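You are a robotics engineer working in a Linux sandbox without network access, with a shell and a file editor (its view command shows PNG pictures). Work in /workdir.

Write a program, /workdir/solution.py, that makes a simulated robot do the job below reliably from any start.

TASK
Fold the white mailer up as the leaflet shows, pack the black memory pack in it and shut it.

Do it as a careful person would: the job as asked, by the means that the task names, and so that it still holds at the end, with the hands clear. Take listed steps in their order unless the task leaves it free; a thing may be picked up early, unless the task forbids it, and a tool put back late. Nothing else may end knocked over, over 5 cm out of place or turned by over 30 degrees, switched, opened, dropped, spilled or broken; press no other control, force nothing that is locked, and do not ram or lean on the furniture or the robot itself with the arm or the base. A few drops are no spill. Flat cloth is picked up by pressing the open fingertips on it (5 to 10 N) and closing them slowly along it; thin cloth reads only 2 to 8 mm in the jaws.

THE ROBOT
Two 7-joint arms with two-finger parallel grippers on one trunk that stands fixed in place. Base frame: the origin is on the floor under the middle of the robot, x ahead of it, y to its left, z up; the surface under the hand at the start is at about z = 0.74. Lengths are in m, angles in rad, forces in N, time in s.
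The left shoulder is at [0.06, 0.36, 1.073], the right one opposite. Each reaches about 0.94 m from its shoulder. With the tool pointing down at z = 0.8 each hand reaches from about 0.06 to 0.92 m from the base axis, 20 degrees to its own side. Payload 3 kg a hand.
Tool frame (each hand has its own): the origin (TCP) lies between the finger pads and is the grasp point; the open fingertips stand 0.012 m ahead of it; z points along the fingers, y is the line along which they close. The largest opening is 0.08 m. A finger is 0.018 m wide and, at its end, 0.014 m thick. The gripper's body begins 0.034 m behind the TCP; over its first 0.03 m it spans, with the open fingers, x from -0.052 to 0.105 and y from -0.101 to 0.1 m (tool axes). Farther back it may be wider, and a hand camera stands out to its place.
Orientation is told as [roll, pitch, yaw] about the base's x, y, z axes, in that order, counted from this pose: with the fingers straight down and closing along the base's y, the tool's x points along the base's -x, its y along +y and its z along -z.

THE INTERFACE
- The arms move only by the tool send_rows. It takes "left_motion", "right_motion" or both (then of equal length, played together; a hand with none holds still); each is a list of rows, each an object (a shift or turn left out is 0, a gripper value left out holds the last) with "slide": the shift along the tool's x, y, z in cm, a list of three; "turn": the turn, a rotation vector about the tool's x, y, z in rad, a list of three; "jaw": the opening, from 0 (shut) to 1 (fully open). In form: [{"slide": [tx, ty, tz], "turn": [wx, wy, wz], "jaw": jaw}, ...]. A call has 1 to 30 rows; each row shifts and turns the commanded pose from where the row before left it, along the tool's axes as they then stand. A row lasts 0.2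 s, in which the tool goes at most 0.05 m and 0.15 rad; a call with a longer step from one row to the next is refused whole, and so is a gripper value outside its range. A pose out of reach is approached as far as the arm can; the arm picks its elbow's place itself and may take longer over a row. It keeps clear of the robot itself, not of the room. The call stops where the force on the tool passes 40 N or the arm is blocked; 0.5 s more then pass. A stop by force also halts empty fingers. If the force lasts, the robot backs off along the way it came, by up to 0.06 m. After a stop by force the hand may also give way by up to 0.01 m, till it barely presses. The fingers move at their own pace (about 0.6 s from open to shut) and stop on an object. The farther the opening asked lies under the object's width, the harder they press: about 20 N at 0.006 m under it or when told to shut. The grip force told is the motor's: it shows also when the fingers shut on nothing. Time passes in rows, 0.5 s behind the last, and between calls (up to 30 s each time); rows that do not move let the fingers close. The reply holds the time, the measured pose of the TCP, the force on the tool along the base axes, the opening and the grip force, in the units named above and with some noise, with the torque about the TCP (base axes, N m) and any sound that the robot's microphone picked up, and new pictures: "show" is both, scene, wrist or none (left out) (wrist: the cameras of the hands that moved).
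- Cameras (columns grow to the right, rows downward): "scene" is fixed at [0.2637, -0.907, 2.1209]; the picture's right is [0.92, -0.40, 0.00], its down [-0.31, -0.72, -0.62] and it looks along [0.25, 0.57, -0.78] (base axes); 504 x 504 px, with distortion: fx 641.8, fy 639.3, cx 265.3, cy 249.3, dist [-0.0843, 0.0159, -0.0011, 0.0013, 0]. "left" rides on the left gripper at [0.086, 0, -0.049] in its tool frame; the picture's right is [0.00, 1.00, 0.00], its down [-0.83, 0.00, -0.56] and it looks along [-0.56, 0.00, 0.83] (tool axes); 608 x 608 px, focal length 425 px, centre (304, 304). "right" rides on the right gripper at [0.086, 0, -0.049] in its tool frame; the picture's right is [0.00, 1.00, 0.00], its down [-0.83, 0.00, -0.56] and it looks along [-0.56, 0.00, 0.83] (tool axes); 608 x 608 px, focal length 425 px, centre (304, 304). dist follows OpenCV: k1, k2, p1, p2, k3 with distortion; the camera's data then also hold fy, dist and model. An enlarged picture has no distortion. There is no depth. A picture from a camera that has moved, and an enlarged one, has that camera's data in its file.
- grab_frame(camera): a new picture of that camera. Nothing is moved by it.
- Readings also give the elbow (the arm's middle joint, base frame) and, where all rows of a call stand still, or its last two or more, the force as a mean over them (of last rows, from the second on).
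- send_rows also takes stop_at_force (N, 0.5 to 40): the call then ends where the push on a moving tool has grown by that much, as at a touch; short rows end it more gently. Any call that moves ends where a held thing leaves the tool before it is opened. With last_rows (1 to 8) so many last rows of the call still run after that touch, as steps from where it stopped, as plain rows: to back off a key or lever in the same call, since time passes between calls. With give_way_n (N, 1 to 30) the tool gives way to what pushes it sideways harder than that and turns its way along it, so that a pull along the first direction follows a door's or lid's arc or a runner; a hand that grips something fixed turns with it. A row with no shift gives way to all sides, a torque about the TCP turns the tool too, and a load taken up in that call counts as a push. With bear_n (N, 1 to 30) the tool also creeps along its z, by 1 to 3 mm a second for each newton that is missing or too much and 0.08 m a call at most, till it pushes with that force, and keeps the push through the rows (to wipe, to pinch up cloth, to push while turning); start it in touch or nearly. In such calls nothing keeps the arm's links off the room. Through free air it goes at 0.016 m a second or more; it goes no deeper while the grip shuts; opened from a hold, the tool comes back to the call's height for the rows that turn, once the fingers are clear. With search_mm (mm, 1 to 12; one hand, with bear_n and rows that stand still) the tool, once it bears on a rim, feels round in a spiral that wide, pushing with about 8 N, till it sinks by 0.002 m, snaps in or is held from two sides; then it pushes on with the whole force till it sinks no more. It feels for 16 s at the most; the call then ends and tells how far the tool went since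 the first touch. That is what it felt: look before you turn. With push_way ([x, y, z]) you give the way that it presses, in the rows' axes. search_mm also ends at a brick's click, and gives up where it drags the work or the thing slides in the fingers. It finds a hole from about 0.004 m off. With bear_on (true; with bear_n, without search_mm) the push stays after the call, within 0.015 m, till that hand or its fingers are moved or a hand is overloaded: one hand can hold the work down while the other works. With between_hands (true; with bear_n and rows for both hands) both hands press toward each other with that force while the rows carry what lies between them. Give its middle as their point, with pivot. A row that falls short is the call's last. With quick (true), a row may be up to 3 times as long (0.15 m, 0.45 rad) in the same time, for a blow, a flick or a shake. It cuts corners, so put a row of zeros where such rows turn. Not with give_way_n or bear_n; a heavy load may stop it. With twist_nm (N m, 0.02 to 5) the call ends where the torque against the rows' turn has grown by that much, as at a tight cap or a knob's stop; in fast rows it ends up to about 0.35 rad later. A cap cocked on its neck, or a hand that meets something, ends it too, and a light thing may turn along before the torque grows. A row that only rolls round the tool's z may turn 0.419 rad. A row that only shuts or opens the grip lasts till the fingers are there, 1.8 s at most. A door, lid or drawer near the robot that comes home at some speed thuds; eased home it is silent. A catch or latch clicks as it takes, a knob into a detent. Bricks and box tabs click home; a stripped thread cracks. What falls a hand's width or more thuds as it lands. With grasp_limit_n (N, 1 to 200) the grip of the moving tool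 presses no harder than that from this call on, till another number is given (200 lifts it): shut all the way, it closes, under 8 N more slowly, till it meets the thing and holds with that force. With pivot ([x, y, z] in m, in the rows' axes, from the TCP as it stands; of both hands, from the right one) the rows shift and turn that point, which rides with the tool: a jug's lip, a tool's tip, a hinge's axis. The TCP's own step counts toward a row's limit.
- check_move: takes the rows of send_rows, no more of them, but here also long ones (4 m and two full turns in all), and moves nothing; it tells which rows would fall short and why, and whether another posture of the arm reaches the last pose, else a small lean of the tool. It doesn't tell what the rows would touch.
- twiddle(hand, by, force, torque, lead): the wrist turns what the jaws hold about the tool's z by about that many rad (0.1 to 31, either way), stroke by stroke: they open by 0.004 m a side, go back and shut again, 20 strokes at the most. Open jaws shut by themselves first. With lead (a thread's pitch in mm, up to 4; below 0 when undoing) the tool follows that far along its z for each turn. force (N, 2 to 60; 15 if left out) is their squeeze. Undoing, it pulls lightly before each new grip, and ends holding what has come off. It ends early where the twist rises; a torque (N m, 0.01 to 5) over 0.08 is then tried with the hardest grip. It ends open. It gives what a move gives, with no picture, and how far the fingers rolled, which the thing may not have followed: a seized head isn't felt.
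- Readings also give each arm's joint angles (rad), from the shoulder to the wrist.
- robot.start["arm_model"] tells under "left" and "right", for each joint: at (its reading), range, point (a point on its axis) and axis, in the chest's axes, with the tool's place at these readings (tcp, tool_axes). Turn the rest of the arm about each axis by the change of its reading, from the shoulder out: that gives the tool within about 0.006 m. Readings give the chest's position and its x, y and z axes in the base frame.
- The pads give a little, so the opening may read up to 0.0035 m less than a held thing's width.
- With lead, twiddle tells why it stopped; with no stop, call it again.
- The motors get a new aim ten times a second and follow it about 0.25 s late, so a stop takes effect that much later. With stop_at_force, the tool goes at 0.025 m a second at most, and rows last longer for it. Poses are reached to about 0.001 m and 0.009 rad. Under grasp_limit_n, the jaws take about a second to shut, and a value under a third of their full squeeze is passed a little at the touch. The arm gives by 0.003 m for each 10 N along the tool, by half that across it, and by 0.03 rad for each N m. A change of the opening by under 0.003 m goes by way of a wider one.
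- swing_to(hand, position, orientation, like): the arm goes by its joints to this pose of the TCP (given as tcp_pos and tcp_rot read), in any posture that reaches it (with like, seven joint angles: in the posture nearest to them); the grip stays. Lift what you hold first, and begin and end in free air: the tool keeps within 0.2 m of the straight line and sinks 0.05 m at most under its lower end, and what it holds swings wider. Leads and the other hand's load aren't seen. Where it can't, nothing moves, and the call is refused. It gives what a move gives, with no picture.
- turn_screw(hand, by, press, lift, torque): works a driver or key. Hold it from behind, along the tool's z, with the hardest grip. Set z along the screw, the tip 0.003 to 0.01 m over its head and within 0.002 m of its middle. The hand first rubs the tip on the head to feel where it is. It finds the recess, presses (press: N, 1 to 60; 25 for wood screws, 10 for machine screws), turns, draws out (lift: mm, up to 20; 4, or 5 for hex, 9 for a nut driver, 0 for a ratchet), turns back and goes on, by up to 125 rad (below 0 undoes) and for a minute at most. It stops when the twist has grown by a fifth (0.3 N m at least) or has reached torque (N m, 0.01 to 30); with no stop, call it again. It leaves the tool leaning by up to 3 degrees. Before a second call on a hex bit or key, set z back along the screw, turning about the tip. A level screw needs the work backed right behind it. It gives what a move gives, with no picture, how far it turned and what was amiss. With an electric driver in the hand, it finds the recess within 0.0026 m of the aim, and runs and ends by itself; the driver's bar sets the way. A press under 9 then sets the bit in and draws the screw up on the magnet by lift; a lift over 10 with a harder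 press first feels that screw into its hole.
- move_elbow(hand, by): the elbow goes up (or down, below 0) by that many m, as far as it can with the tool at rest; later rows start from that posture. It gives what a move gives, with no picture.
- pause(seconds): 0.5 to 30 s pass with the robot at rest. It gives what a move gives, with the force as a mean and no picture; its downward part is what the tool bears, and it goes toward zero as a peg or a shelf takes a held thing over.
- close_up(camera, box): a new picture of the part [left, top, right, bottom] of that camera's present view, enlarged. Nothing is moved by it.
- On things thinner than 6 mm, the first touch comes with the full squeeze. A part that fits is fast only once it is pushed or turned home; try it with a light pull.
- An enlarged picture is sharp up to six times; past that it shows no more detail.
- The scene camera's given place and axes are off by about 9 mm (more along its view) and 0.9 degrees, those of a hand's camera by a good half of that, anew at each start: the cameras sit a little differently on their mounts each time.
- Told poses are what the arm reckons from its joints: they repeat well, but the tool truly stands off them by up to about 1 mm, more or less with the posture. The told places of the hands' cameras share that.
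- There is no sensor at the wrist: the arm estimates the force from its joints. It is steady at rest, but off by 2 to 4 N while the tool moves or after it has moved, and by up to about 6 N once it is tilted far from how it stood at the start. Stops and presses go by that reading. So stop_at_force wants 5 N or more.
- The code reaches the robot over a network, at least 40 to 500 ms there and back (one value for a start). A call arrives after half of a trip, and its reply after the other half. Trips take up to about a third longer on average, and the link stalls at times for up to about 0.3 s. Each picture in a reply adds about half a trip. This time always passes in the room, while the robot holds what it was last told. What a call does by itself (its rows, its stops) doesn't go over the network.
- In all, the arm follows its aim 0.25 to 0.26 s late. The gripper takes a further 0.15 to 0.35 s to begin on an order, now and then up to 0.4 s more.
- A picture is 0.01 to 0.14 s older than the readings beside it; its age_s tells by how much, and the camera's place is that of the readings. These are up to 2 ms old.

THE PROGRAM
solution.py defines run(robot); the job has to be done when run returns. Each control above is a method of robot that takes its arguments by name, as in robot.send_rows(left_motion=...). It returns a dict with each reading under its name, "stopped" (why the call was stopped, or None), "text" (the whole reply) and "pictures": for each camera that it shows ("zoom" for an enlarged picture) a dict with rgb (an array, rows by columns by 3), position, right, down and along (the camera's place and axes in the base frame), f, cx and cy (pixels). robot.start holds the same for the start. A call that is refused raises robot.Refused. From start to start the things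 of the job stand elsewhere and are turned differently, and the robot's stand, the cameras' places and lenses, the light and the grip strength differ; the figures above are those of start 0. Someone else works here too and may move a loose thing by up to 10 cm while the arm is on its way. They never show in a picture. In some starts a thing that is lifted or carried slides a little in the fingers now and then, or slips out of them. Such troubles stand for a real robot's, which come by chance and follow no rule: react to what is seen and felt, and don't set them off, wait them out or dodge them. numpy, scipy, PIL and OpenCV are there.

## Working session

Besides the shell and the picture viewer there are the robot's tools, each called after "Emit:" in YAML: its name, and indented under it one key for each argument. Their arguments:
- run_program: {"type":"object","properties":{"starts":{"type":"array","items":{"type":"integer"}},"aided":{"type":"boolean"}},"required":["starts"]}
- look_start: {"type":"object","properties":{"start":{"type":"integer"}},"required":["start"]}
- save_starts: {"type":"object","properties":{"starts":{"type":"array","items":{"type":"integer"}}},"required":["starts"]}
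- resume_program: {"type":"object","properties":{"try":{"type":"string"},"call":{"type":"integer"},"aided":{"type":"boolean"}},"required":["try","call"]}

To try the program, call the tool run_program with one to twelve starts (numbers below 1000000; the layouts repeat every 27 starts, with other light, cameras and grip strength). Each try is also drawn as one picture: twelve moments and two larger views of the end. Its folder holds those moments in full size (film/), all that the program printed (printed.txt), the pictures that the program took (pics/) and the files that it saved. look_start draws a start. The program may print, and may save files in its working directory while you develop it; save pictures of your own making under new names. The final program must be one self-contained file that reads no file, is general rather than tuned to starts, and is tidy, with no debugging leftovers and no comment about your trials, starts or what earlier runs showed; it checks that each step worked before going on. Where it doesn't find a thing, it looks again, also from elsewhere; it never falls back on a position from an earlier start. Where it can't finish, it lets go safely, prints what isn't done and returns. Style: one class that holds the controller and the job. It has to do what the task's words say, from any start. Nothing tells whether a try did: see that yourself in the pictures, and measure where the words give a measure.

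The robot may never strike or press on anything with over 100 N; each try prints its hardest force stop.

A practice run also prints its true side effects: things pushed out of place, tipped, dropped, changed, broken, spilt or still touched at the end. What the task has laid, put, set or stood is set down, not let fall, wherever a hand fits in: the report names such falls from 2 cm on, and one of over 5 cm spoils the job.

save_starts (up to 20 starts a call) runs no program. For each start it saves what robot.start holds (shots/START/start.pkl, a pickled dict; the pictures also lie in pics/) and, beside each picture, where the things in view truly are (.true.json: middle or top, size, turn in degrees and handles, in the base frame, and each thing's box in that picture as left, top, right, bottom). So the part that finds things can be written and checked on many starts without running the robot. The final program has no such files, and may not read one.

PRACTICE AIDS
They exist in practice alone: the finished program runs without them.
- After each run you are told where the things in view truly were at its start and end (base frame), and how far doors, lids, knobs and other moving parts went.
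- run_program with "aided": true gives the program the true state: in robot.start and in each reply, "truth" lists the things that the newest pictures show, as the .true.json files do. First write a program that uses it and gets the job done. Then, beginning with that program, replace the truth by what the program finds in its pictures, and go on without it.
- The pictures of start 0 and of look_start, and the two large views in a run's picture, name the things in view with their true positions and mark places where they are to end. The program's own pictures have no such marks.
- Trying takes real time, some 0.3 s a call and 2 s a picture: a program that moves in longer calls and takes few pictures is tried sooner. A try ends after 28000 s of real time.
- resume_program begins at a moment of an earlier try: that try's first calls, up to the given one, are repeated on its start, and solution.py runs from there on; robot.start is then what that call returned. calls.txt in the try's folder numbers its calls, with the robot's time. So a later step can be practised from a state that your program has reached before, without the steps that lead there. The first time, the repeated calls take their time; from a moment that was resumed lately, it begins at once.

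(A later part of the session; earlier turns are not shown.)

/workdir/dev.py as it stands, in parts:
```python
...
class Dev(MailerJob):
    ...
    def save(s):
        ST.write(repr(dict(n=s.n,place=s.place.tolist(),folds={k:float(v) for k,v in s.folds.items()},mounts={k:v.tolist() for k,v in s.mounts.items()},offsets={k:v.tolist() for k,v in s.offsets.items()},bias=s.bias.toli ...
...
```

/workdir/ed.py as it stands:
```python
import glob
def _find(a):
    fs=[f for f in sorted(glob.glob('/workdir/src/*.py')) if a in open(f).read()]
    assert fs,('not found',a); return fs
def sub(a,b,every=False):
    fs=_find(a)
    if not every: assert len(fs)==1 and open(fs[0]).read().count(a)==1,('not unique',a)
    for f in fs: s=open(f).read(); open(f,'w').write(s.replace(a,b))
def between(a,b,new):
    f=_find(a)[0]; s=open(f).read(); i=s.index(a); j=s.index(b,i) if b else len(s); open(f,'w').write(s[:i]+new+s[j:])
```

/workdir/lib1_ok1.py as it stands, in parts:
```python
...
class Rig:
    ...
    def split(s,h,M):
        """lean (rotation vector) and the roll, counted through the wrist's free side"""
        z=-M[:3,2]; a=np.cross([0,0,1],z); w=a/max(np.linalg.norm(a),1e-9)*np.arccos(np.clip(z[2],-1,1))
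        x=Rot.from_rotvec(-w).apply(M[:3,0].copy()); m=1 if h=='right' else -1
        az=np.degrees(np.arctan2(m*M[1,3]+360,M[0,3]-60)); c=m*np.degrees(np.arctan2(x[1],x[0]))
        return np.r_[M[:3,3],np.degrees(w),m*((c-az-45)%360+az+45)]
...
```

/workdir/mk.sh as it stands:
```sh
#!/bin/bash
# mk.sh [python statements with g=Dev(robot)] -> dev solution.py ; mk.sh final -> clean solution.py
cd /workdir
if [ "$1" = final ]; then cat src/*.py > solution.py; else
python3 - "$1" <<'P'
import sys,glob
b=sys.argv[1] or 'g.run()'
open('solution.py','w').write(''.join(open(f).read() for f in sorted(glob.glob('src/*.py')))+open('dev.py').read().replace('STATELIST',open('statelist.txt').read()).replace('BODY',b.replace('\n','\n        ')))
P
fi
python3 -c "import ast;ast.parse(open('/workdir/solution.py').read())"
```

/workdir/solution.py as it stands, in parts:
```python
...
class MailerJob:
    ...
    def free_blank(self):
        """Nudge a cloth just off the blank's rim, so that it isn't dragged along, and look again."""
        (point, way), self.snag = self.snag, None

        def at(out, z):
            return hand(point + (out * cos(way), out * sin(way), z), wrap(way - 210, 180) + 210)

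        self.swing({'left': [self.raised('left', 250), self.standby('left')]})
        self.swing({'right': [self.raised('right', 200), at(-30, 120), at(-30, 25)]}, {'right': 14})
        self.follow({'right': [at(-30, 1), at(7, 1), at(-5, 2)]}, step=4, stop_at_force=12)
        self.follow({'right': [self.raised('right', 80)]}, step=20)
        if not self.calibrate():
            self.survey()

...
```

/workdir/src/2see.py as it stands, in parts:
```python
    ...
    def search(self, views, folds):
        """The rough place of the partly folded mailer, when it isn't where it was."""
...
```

View /workdir/runs/054_start292/film.png

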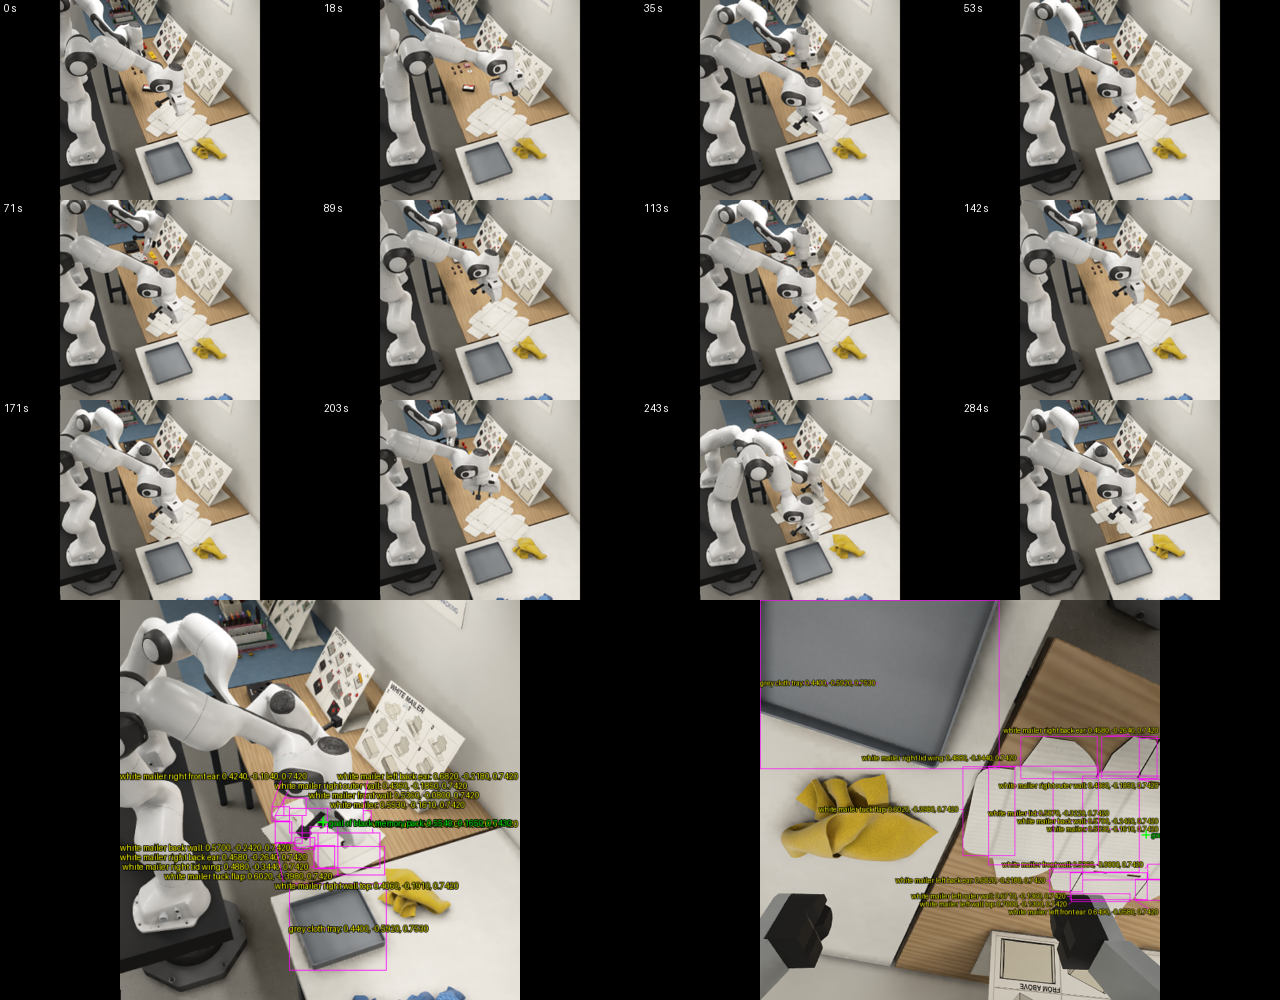

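View /workdir/v/c2.png

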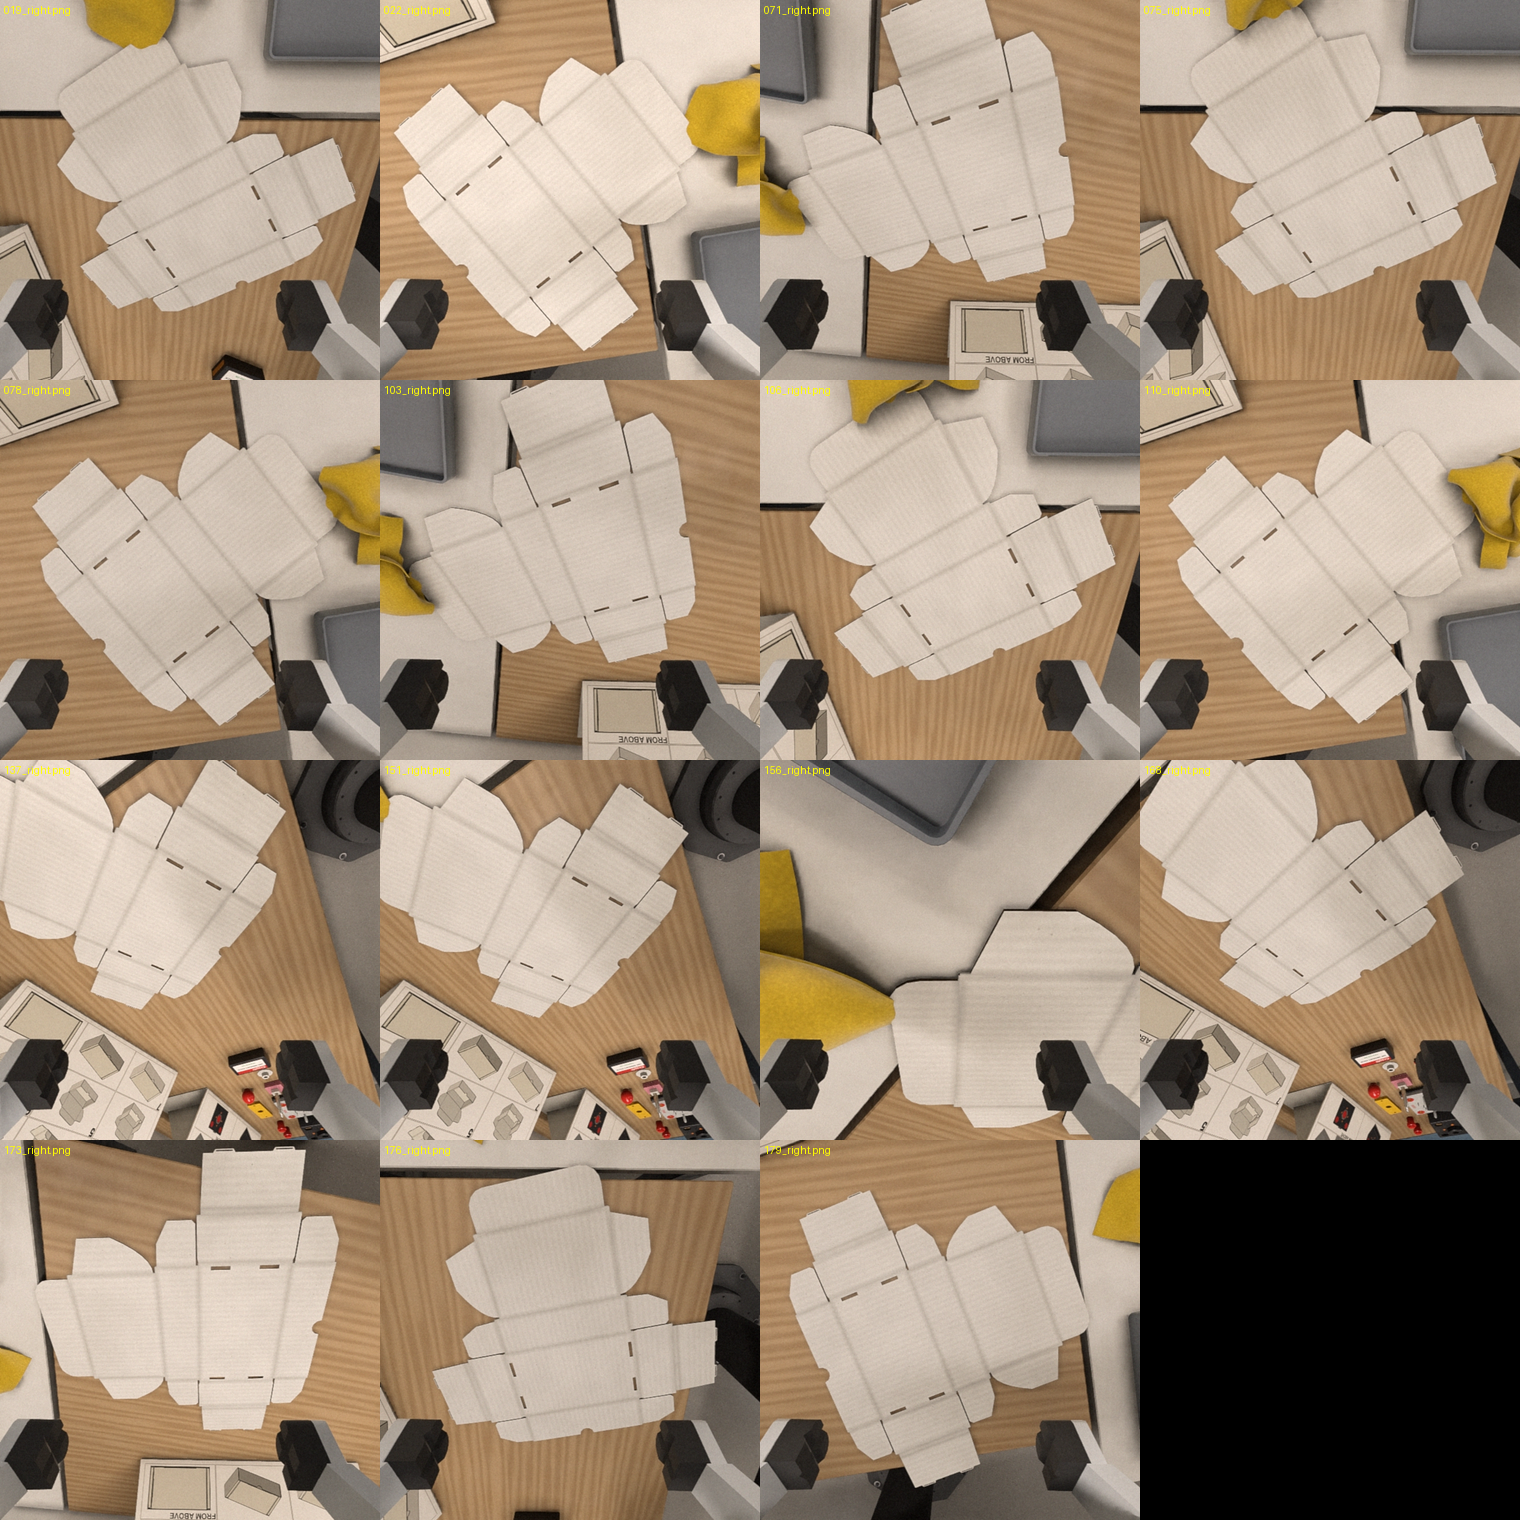

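```bash
cd /workdir && sed -n '1,200p' runs/054_start292/trace.txt | grep -n -E "free_blank|drag_blank" | cut -c1-170; ls runs/054_start292/pics | grep true | head -3
```

```text
36:49 73 free_blank:829 A[229.5 143.3 259.8] F[1. 0. 0.] j80.0 g0 B[-114.7 -455.4  258.8] F[ 1. -2.  1.] j79.6 g0 q [-0.4 -0.3  0.1  0.  -0.7] [ 0.3 -0.2  0.1  0.  -0. ]
37:50 78 free_blank:830 A[ 49.9 234.9  28.5] F[ 1.  0. -0.] j14.5 g0 B[-114.8 -454.9  259.4] F[ 1. -4.  1.] j79.6 g0 q [-0.4  0.7  0.2 -0.2 -1.9] [ 0.3 -0.2  0.1  0.   0.
38:51 82 free_blank:831 A[ 56.1 259.6   5.2] F[0. 1. 0.] j13.6 g0 B[-114.9 -454.7  259.2] F[ 1. -3.  1.] j79.6 g0 q [-0.4  0.8  0.2 -0.2 -2. ] [ 0.3 -0.2  0.1  0.   0. ]
39:52 84 free_blank:832 A[ 56.3 259.   67.7] F[ 1. -0. -2.] j13.6 g0 B[-114.9 -454.6  259.2] F[ 1. -3.  0.] j79.6 g0 q [-0.4  0.6  0.2 -0.2 -2. ] [ 0.3 -0.2  0.1  0.   0.
55:74 124 free_blank:829 A[222.5 123.9 260.1] F[ 1. -0.  1.] j80.0 g0 B[-118.5 -475.3  259.2] F[ 1. -0. -1.] j79.6 g0 q [-0.3 -0.3  0.   0.  -0.7] [ 0.1 -0.2  0.2  0.1 -0
56:75 129 free_blank:830 A[ 48.5 236.1  29.2] F[ 2. -1. -0.] j13.5 g0 B[-118.2 -475.7  259.6] F[ 0. -2. -2.] j79.6 g0 q [-0.3  0.7  0.1 -0.1 -2.1] [ 0.1 -0.2  0.2  0.1 -0
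57:76 134 free_blank:831 A[ 51.5 260.5   5.1] F[ 1.  1. -0.] j13.5 g0 B[-118.3 -475.4  259.5] F[ 0. -3. -1.] j79.6 g0 q [-0.3  0.8  0.1 -0.1 -2.2] [ 0.1 -0.2  0.2  0.1 -0
58:77 135 free_blank:832 A[ 51.6 260.6  68.3] F[ 1. -1. -1.] j13.5 g0 B[-118.3 -475.3  259.5] F[ 1. -2. -2.] j79.6 g0 q [-0.3  0.6  0.1 -0.1 -2.2] [ 0.1 -0.2  0.2  0.1 -0
74:99 177 drag_blank:815 A[219.8 102.9 260. ] F[ 0. -0. -0.] j79.9 g0 B[-126.9 -494.4  260.5] F[ 2. -1. -1.] j79.6 g0 q [-0.5 -0.3  0.2  0.1 -0.7] [ 0.2 -0.2  0.2  0.  -0
75:100 180 drag_blank:816 A[ 1.1 -1.1 32.9] F[1. 0. 0.] j79.9 g0 B[-126.5 -494.   260.1] F[ 2. -2.  0.] j79.6 g0 q [-0.2  0.5  0.3 -0.3  0.3] [ 0.2 -0.2  0.2  0.  -0. ]
76:101 181 drag_blank:817 A[ 0.6 -0.4  5.9] F[ 2. -1.  1.] j79.9 g0 B[-126.4 -494.3  260.2] F[ 3. -2.  0.] j79.6 g0 q [-0.1  0.6  0.2 -0.3  0.4] [ 0.2 -0.2  0.2  0.  -0. 
77:102 182 drag_blank:817 A[ 0.5 -0.4  3.1] F[ 3. -2.  6.] j79.9 g0 B[-126.3 -494.2  260.2] F[ 3. -1. -0.] j79.6 g0 q [-0.1  0.6  0.2 -0.3  0.4] [ 0.2 -0.2  0.2  0.  -0. 
78:103 183 drag_blank:817 A[ 0.5 -0.4  3.1] F[ 4. -2.  8.] j79.9 g0 B[-126.3 -494.3  260.2] F[ 3. -1. -0.] j79.6 g0 q [-0.1  0.6  0.2 -0.3  0.4] [ 0.2 -0.2  0.2  0.  -0. 
79:104 184 drag_blank:817 A[ 0.5 -0.4  3. ] F[ 3. -0. 10.] j79.9 g0 B[-126.3 -494.2  260.2] F[ 2. -2. -1.] j79.6 g0 q [-0.1  0.6  0.2 -0.3  0.4] [ 0.2 -0.2  0.2  0.  -0. 
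80:105 191 drag_blank:819 A[ -8.3 -88.2   3. ] F[ 2.  5. 11.] j79.7 g0 B[-126.1 -494.5  260.3] F[ 1. -2. -2.] j79.6 g0 q [-0.   0.6  0.2 -0.4  0.5] [ 0.2 -0.2  0.2  0.  -
81:106 192 drag_blank:820 A[ -7.3 -88.8  48.1] F[ 2. -2. -1.] j79.9 g0 B[-126.1 -494.3  260.2] F[ 1. -2. -1.] j79.6 g0 q [-0.   0.5  0.3 -0.3  0.5] [ 0.2 -0.2  0.2  0.  -
85:112 203 drag_blank:815 A[123.6  36.2 284.2] F[ 1. -1. -0.] j79.9 g0 B[-124.7 -444.8  259.5] F[ 2.  0. -1.] j79.6 g0 q [-0.1 -0.3  0.2  0.1 -1.1] [ 0.5 -0.2 -0.2 -0.   
86:113 206 drag_blank:816 A[ 0.7  0.5 31.9] F[ 1. -1. -1.] j79.9 g0 B[-125.  -444.3  259.7] F[ 2.  1. -1.] j79.6 g0 q [-0.   0.5  0.2 -0.3  0.4] [ 0.5 -0.2 -0.2 -0.1  0.1
87:114 207 drag_blank:817 A[0.3 0.5 6.1] F[ 1. -1.  1.] j79.9 g0 B[-124.8 -444.4  259.8] F[ 2.  0. -1.] j79.6 g0 q [-0.   0.6  0.2 -0.3  0.4] [ 0.5 -0.2 -0.2 -0.1  0.1]
88:115 208 drag_blank:817 A[0.5 0.4 3.1] F[ 4. -2.  8.] j80.0 g0 B[-124.8 -444.4  259.8] F[ 2.  0. -0.] j79.6 g0 q [-0.   0.6  0.2 -0.3  0.4] [ 0.5 -0.2 -0.2 -0.1  0.1]
89:116 209 drag_blank:817 A[0.5 0.4 3.1] F[ 4. -2.  8.] j80.0 g0 B[-124.8 -444.4  259.8] F[ 2.  0. -0.] j79.6 g0 q [-0.   0.6  0.2 -0.3  0.4] [ 0.5 -0.2 -0.2 -0.1  0.1]
90:117 210 drag_blank:817 A[0.5 0.4 3.1] F[-0. -1.  7.] j80.0 g0 B[-124.9 -444.5  259.8] F[ 2.  0. -0.] j79.6 g0 q [-0.   0.6  0.2 -0.3  0.4] [ 0.5 -0.2 -0.2 -0.1  0.1]
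91:118 216 drag_blank:819 A[ -9.8 -88.7   3. ] F[ 3.  5. 11.] j79.9 g0 B[-124.7 -444.6  259.9] F[ 0. -1. -1.] j79.6 g0 q [ 0.2  0.6  0.2 -0.3  0.6] [ 0.5 -0.2 -0.2 -0.1  
92:119 218 drag_blank:820 A[ -8.9 -90.4  47.3] F[ 0. -0. -1.] j79.9 g0 B[-125.  -444.3  259.7] F[-0.  0. -0.] j79.6 g0 q [ 0.1  0.4  0.2 -0.2  0.5] [ 0.5 -0.2 -0.2 -0.1  
```

```bash
cd /workdir && python3 - <<'E'
from ed import *
sub("Nudge a cloth just off the blank's rim, so that it isn't dragged along, and look again.","Push a cloth back from the blank's rim, so that it isn't caught and dragged along, and look again.")
E
./mk.sh final && cp solution.py final_v3.py
```

```text
(no output)
```

Emit:
run_program:
  starts: [339,319,291,293]

```text
start 339: the program ran to its end; ended at 1143 s after 661 calls; force stops 1, the hardest at 40 N; side effects: none; picture: runs/055_start339/film.png
truly, at the start (base frame, m): white mailer middle [0.614, -0.21, 0.741], turned -123.0 degrees; black memory pack middle [0.605, 0.102, 0.753], turned -60.0 degrees; white mailer inside top [0.617, -0.212, 0.743], turned -123.0 degrees; white mailer right front ear middle [0.483, -0.263, 0.741], turned to -0.0 degrees (shut 90.0, open 0.0); white mailer right inner wall middle [0.517, -0.361, 0.741], turned to 0.0 degrees (shut 90.0, open 0.0); white mailer right wall top middle [0.533, -0.336, 0.741], turned to 0.0 degrees (shut 90.0, open 0.0); white mailer right outer wall middle [0.549, -0.311, 0.741], turned to -0.0 degrees (shut 90.0, open 0.0); white mailer front wall middle [0.544, -0.165, 0.741], turned to 0.0 degrees (shut 90.0, open 0.0); white mailer right back ear middle [0.621, -0.35, 0.741], turned to 0.0 degrees (shut 90.0, open 0.0); microswitch middle [0.595, 0.228, 0.745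], turned -97.0 degrees; microswitch middle [0.646, 0.228, 0.745], turned -93.0 degrees; white mailer left front ear middle [0.606, -0.069, 0.741], turned to -0.0 degrees (shut 90.0, open 0.0); white mailer back wall middle [0.684, -0.254, 0.741], turned to -0.0 degrees (shut 90.0, open 0.0); microswitch middle [0.594, 0.296, 0.745], turned -86.0 degrees; white dust washer middle [0.713, 0.212, 0.746], turned 90.0 degrees; steel stick middle [0.713, 0.286, 0.784], turned -90.0 degrees
truly, at the end (base frame, m): white mailer right wall top middle [0.493, -0.195, 0.795], turned to 89.7 degrees (shut 90.0, open 0.0); white mailer right front ear middle [0.493, -0.163, 0.767], turned to 89.5 degrees (shut 90.0, open 0.0); white mailer lid middle [0.583, -0.195, 0.792], turned to 91.0 degrees (shut 90.0, open 0.0); white mailer right lid wing middle [0.502, -0.195, 0.773], turned to 92.7 degrees (shut 90.0, open 0.0); white mailer front wall middle [0.583, -0.138, 0.768], turned to 88.9 degrees (shut 90.0, open 0.0); white mailer tuck flap middle [0.583, -0.141, 0.767], turned to 88.6 degrees (shut 90.0, open 0.0); white mailer right outer wall middle [0.49, -0.195, 0.768], turned to 89.5 degrees (shut 90.0, open 0.0); white mailer back wall middle [0.583, -0.251, 0.768], turned to 91.4 degrees (shut 90.0, open 0.0); white mailer left wall top middle [0.674, -0.195, 0.795], turned to 84.1 degrees (shut 90.0, open 0.0); white mailer left inner wall middle [0.67, -0.195, 0.769], turned to 95.0 degrees (shut 90.0, open 0.0); white mailer left outer wall middle [0.677, -0.195, 0.768], turned to 89.5 degrees (shut 90.0, open 0.0); grey cloth tray middle [0.54, -0.642, 0.753], turned -90.0 degrees; microswitch middle [0.595, 0.228, 0.745], turned -97.0 degrees; microswitch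 middle [0.646, 0.228, 0.745], turned -93.0 degrees
truly, parts that move: white mailer right front ear turns from 90 (shut) to 0 (open) degrees: -0 at the start, -9.8 to 151.1 on the way, 89.5 at the end; white mailer right inner wall turns from 90 (shut) to 0 (open) degrees: 0 at the start, 0 to 108.4 on the way, 89.5 at the end; white mailer right wall top turns from 90 (shut) to 0 (open) degrees: 0 at the start, 0 to 94.5 on the way, 89.7 at the end; white mailer right outer wall turns from 90 (shut) to 0 (open) degrees: -0 at the start, -0.8 to 90.5 on the way, 89.5 at the end; white mailer front wall turns from 90 (shut) to 0 (open) degrees: 0 at the start, -0.1 to 139.4 on the way, 88.9 at the end; white mailer right back ear turns from 90 (shut) to 0 (open) degrees: 0 at the start, -26.2 to 139.8 on the way, 89.5 at the end; white mailer left front ear turns from 90 (shut) to 0 (open) degrees: -0 at the start, -9.8 to 145.6 on the way, 89.5 at the end; white mailer back wall turns from 90 (shut) to 0 (open) degrees: -0 at the start, -0.1 to 147.2 on the way, 91.4 at the end
Turning the blank: the mailer is not where it was.
Building a side wall: the inner wall is caught.
The mailer is folded, packed and shut.

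start 319: the program ran to its end; ended at 1146 s after 622 calls; force stops 0; side effects: none; picture: runs/055_start319/film.png
truly, at the start (base frame, m): white mailer middle [0.597, -0.253, 0.742], turned -150.0 degrees; black memory pack middle [0.535, 0.048, 0.753], turned -29.0 degrees; white mailer inside top [0.599, -0.256, 0.743], turned -150.0 degrees; white mailer right inner wall middle [0.442, -0.343, 0.742], turned to -0.0 degrees (shut 90.0, open 0.0); white mailer right wall top middle [0.467, -0.328, 0.742], turned to -0.0 degrees (shut 90.0, open 0.0); white mailer right outer wall middle [0.493, -0.313, 0.742], turned to -0.0 degrees (shut 90.0, open 0.0); white mailer right back ear middle [0.539, -0.381, 0.742], turned to -0.0 degrees (shut 90.0, open 0.0); white mailer right front ear middle [0.457, -0.24, 0.742], turned to -0.0 degrees (shut 90.0, open 0.0); microswitch middle [0.495, 0.278, 0.745], turned -97.0 degrees; microswitch middle [0.546, 0.278, 0.745], turned -93.0 degrees; grey cloth tray middle [0.44, -0.592, 0.753], turned -90.0 degrees; white mailer right lid wing middle [0.592, -0.447, 0.742], turned to -0.0 degrees (shut 90.0, open 0.0); white dust washer middle [0.613, 0.262, 0.746], turned 90.0 degrees; white mailer back wall middle [0.639, -0.325, 0.742], turned to 0.1 degrees (shut 90.0, open 0.0); white mailer front wall middle [0.556, -0.181, 0.742], turned to 0.0 degrees (shut 90.0, open 0.0); steel stick middle [0.613, 0.336, 0.784], turned -90.0 degrees
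truly, at the end (base frame, m): white mailer middle [0.548, -0.153, 0.741], turned 179.0 degrees; white mailer right wall top middle [0.458, -0.152, 0.794], turned to 92.4 degrees (shut 90.0, open 0.0); white mailer lid middle [0.548, -0.154, 0.792], turned to 91.0 degrees (shut 90.0, open 0.0); white mailer right front ear middle [0.459, -0.12, 0.767], turned to 89.5 degrees (shut 90.0, open 0.0); white mailer front wall middle [0.549, -0.096, 0.768], turned to 89.0 degrees (shut 90.0, open 0.0); white mailer tuck flap middle [0.549, -0.099, 0.767], turned to 88.5 degrees (shut 90.0, open 0.0); white mailer back wall middle [0.548, -0.209, 0.768], turned to 91.4 degrees (shut 90.0, open 0.0); white mailer right back ear middle [0.458, -0.183, 0.766], turned to 89.5 degrees (shut 90.0, open 0.0); white mailer right lid wing middle [0.468, -0.152, 0.773], turned to 93.3 degrees (shut 90.0, open 0.0); white mailer right inner wall middle [0.462, -0.152, 0.768], turned to 86.9 degrees (shut 90.0, open 0.0); white mailer right outer wall middle [0.455, -0.152, 0.768], turned to 89.5 degrees (shut 90.0, open 0.0); white mailer left wall top middle [0.639, -0.155, 0.795], turned to 84.9 degrees (shut 90.0, open 0.0); white mailer left lid wing middle [0.63, -0.154, 0.773], turned to 92.3 degrees (shut 90.0, open 0.0); white mailer left inner wall middle [0.635, -0.154, 0.769], turned to 94.3 degrees (shut 90.0, open 0.0); white mailer left outer wall middle [0.642, -0.155, 0.768], turned to 89.5 degrees (shut 90.0, open 0.0); microswitch middle [0.495, 0.278, 0.745], turned -97.0 degrees
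truly, parts that move: white mailer right inner wall turns from 90 (shut) to 0 (open) degrees: -0 at the start, -0 to 107.6 on the way, 86.9 at the end; white mailer right wall top turns from 90 (shut) to 0 (open) degrees: -0 at the start, -0 to 94.9 on the way, 92.4 at the end; white mailer right outer wall turns from 90 (shut) to 0 (open) degrees: -0 at the start, -0.1 to 90.5 on the way, 89.5 at the end; white mailer right back ear turns from 90 (shut) to 0 (open) degrees: -0 at the start, -28.6 to 146.3 on the way, 89.5 at the end; white mailer right front ear turns from 90 (shut) to 0 (open) degrees: -0 at the start, -19.9 to 147.8 on the way, 89.5 at the end; white mailer right lid wing turns from 90 (shut) to 0 (open) degrees: -0 at the start, -0 to 157.5 on the way, 93.3 at the end; white mailer back wall turns from 90 (shut) to 0 (open) degrees: 0.1 at the start, -0.1 to 148.4 on the way, 91.4 at the end; white mailer front wall turns from 90 (shut) to 0 (open) degrees: 0 at the start, -0.1 to 143.3 on the way, 89 at the end
The mailer is folded, packed and shut.

start 291: the program ran to its end; ended at 1024 s after 507 calls; force stops 1, the hardest at 40 N; side effects: none; picture: runs/055_start291/film.png
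truly, at the start (base frame, m): white mailer middle [0.507, -0.101, 0.741], turned -91.0 degrees; black memory pack middle [0.454, 0.156, 0.753], turned 110.0 degrees; white mailer inside top [0.511, -0.101, 0.743], turned -91.0 degrees; white mailer right inner wall middle [0.504, -0.28, 0.741], turned to 0.0 degrees (shut 90.0, open 0.0); yellow polishing cloth middle [0.692, -0.496, 0.761], its own corners [[0.599, -0.455, 0.747], [0.617, -0.527, 0.753], [0.757, -0.494, 0.741], [0.681, -0.384, 0.741]], 23% lying open; white mailer right wall top middle [0.505, -0.251, 0.741], turned to 0.0 degrees (shut 90.0, open 0.0); white mailer right back ear middle [0.587, -0.217, 0.741], turned to 0.0 degrees (shut 90.0, open 0.0); white mailer right outer wall middle [0.505, -0.221, 0.741], turned to -0.0 degrees (shut 90.0, open 0.0); grey cloth tray middle [0.44, -0.492, 0.753], turned -90.0 degrees; microswitch middle [0.546, 0.378, 0.745], turned -93.0 degrees; microswitch middle [0.495, 0.378, 0.745], turned -97.0 degrees; white mailer right lid wing middle [0.671, -0.205, 0.741], turned to 0.0 degrees (shut 90.0, open 0.0); white mailer left inner wall middle [0.51, 0.078, 0.741], turned to 0.0 degrees (shut 90.0, open 0.0); white dust washer middle [0.613, 0.362, 0.746], turned 90.0 degrees; white mailer left wall top middle [0.51, 0.049, 0.741], turned to 0.0 degrees (shut 90.0, open 0.0); steel stick middle [0.613, 0.436, 0.784], turned -90.0 degrees
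truly, at the end (base frame, m): white mailer middle [0.546, -0.054, 0.741], turned 180.0 degrees; white mailer right wall top middle [0.456, -0.053, 0.794], turned to 90.6 degrees (shut 90.0, open 0.0); white mailer lid middle [0.546, -0.054, 0.792], turned to 91.0 degrees (shut 90.0, open 0.0); white mailer right front ear middle [0.456, -0.021, 0.767], turned to 89.5 degrees (shut 90.0, open 0.0); white mailer front wall middle [0.546, 0.003, 0.768], turned to 89.0 degrees (shut 90.0, open 0.0); white mailer tuck flap middle [0.546, 0.0, 0.767], turned to 88.5 degrees (shut 90.0, open 0.0); white mailer back wall middle [0.545, -0.11, 0.768], turned to 91.4 degrees (shut 90.0, open 0.0); white mailer right lid wing middle [0.465, -0.053, 0.773], turned to 94.8 degrees (shut 90.0, open 0.0); white mailer right back ear middle [0.456, -0.084, 0.766], turned to 89.5 degrees (shut 90.0, open 0.0); white mailer right outer wall middle [0.452, -0.053, 0.768], turned to 89.5 degrees (shut 90.0, open 0.0); white mailer left wall top middle [0.636, -0.054, 0.795], turned to 83.2 degrees (shut 90.0, open 0.0); white mailer left inner wall middle [0.632, -0.054, 0.769], turned to 95.9 degrees (shut 90.0, open 0.0); white mailer left outer wall middle [0.639, -0.054, 0.768], turned to 89.5 degrees (shut 90.0, open 0.0); microswitch middle [0.495, 0.378, 0.745], turned -97.0 degrees; grey cloth tray middle [0.44, -0.492, 0.753], turned -90.0 degrees; microswitch middle [0.546, 0.378, 0.745], turned -93.0 degrees
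truly, parts that move: white mailer right inner wall turns from 90 (shut) to 0 (open) degrees: 0 at the start, 0 to 109.2 on the way, 88.6 at the end; white mailer right wall top turns from 90 (shut) to 0 (open) degrees: 0 at the start, 0 to 95.4 on the way, 90.6 at the end; white mailer right back ear turns from 90 (shut) to 0 (open) degrees: 0 at the start, -30 to 146.5 on the way, 89.5 at the end; white mailer right outer wall turns from 90 (shut) to 0 (open) degrees: -0 at the start, -0.1 to 90.5 on the way, 89.5 at the end; white mailer right lid wing turns from 90 (shut) to 0 (open) degrees: 0 at the start, 0 to 159.8 on the way, 94.8 at the end; white mailer left inner wall turns from 90 (shut) to 0 (open) degrees: 0 at the start, 0 to 121.2 on the way, 95.9 at the end; white mailer left wall top turns from 90 (shut) to 0 (open) degrees: 0 at the start, -0.4 to 83.9 on the way, 83.2 at the end; white mailer left outer wall turns from 90 (shut) to 0 (open) degrees: -0 at the start, -2.9 to 90.6 on the way, 89.5 at the end
The mailer is folded, packed and shut.

start 293: the program ran to its end; ended at 958 s after 485 calls; force stops 1, the hardest at 40 N; side effects: none; picture: runs/055_start293/film.png
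truly, at the start (base frame, m): white mailer middle [0.487, -0.066, 0.741], turned -118.0 degrees; black memory pack middle [0.462, 0.175, 0.753], turned 152.0 degrees; white mailer inside top [0.491, -0.068, 0.743], turned -118.0 degrees; white mailer left inner wall middle [0.57, 0.093, 0.741], turned to 0.0 degrees (shut 90.0, open 0.0); white mailer left wall top middle [0.557, 0.067, 0.741], turned to 0.0 degrees (shut 90.0, open 0.0); white mailer left front ear middle [0.468, 0.073, 0.741], turned to -0.0 degrees (shut 90.0, open 0.0); white dust washer middle [0.563, 0.362, 0.746], turned 90.0 degrees; microswitch middle [0.496, 0.378, 0.745], turned -93.0 degrees; white mailer left outer wall middle [0.543, 0.04, 0.741], turned to -0.0 degrees (shut 90.0, open 0.0); white mailer right lid wing middle [0.587, -0.233, 0.741], turned to 0.0 degrees (shut 90.0, open 0.0); microswitch middle [0.445, 0.377, 0.745], turned -97.0 degrees; white mailer lid middle [0.633, -0.142, 0.741], turned to -0.0 degrees (shut 90.0, open 0.0); white mailer tuck flap middle [0.702, -0.178, 0.741], turned to -0.0 degrees (shut 90.0, open 0.0); steel stick middle [0.563, 0.436, 0.784], turned -90.0 degrees; white mailer right back ear middle [0.507, -0.206, 0.741], turned to 0.0 degrees (shut 90.0, open 0.0); white mailer back wall middle [0.561, -0.105, 0.741], turned to -0.0 degrees (shut 90.0, open 0.0)
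truly, at the end (base frame, m): white mailer middle [0.525, -0.058, 0.741], turned 180.0 degrees; white mailer right wall top middle [0.435, -0.057, 0.795], turned to 90.5 degrees (shut 90.0, open 0.0); white mailer lid middle [0.525, -0.058, 0.792], turned to 91.0 degrees (shut 90.0, open 0.0); white mailer right front ear middle [0.435, -0.025, 0.767], turned to 89.5 degrees (shut 90.0, open 0.0); white mailer front wall middle [0.525, -0.001, 0.768], turned to 88.9 degrees (shut 90.0, open 0.0); white mailer tuck flap middle [0.525, -0.004, 0.767], turned to 88.6 degrees (shut 90.0, open 0.0); white mailer right lid wing middle [0.444, -0.057, 0.773], turned to 94.2 degrees (shut 90.0, open 0.0); white mailer back wall middle [0.524, -0.114, 0.768], turned to 91.4 degrees (shut 90.0, open 0.0); white mailer right back ear middle [0.435, -0.088, 0.766], turned to 89.5 degrees (shut 90.0, open 0.0); white mailer right outer wall middle [0.431, -0.057, 0.768], turned to 89.5 degrees (shut 90.0, open 0.0); white mailer left wall top middle [0.615, -0.058, 0.795], turned to 86.6 degrees (shut 90.0, open 0.0); white mailer left lid wing middle [0.607, -0.058, 0.773], turned to 90.3 degrees (shut 90.0, open 0.0); white mailer left inner wall middle [0.611, -0.058, 0.769], turned to 92.6 degrees (shut 90.0, open 0.0); white mailer left outer wall middle [0.618, -0.058, 0.768], turned to 89.5 degrees (shut 90.0, open 0.0); grey cloth tray middle [0.39, -0.492, 0.753], turned -90.0 degrees; microswitch middle [0.445, 0.377, 0.745], turned -97.0 degrees
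truly, parts that move: white mailer left inner wall turns from 90 (shut) to 0 (open) degrees: 0 at the start, 0 to 121.2 on the way, 92.6 at the end; white mailer left wall top turns from 90 (shut) to 0 (open) degrees: 0 at the start, -0.4 to 87.9 on the way, 86.6 at the end; white mailer left front ear turns from 90 (shut) to 0 (open) degrees: -0 at the start, -20.3 to 153 on the way, 89.5 at the end; white mailer left outer wall turns from 90 (shut) to 0 (open) degrees: -0 at the start, -3.1 to 90.6 on the way, 89.5 at the end; white mailer right lid wing turns from 90 (shut) to 0 (open) degrees: 0 at the start, 0 to 158.8 on the way, 94.2 at the end; white mailer lid turns from 90 (shut) to 0 (open) degrees: -0 at the start, -5.4 to 91 on the way, 91 at the end; white mailer tuck flap turns from 90 (shut) to 0 (open) degrees: -0 at the start, -0 to 128.6 on the way, 88.6 at the end; white mailer right back ear turns from 90 (shut) to 0 (open) degrees: 0 at the start, -31.4 to 145.6 on the way, 89.5 at the end
The mailer is folded, packed and shut.
```

```bash
cd /workdir && python3 - <<'E'
from PIL import Image
import glob,re
W=Image.new('RGB',(1500,4*375))
for i,s in enumerate((339,319,291,293)):
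    d='runs/055_start%d/'%s
    f=Image.open(d+'film.png').convert('RGB')
    W.paste(f.crop((120,600,520,1000)).resize((375,375)),(0,i*375))
    ps=sorted(glob.glob(d+'pics/*.png'),key=lambda p:int(re.search(r'(\d+)_',p.split('/')[-1]).group(1)))
    for k,p in enumerate(ps[-2:]): W.paste(Image.open(p).convert('RGB').crop((104,104,504,504)).resize((375,375)),(750+k*375,i*375))
    # the single left-hand view that checks the pack
    n=[(int(p.split('/')[-1].split('_')[0]),p) for p in ps]
    lone=[p for j,(a,p) in enumerate(n[:-1]) if 'left' in p and not('right' in n[j+1][1] and n[j+1][0]==a+1)]
    W.paste(Image.open(lone[-1]).convert('RGB').crop((104,104,504,504)).resize((375,375)),(375,i*375))
W.save('v/end55.png')
E
```

```text
(no output)
```

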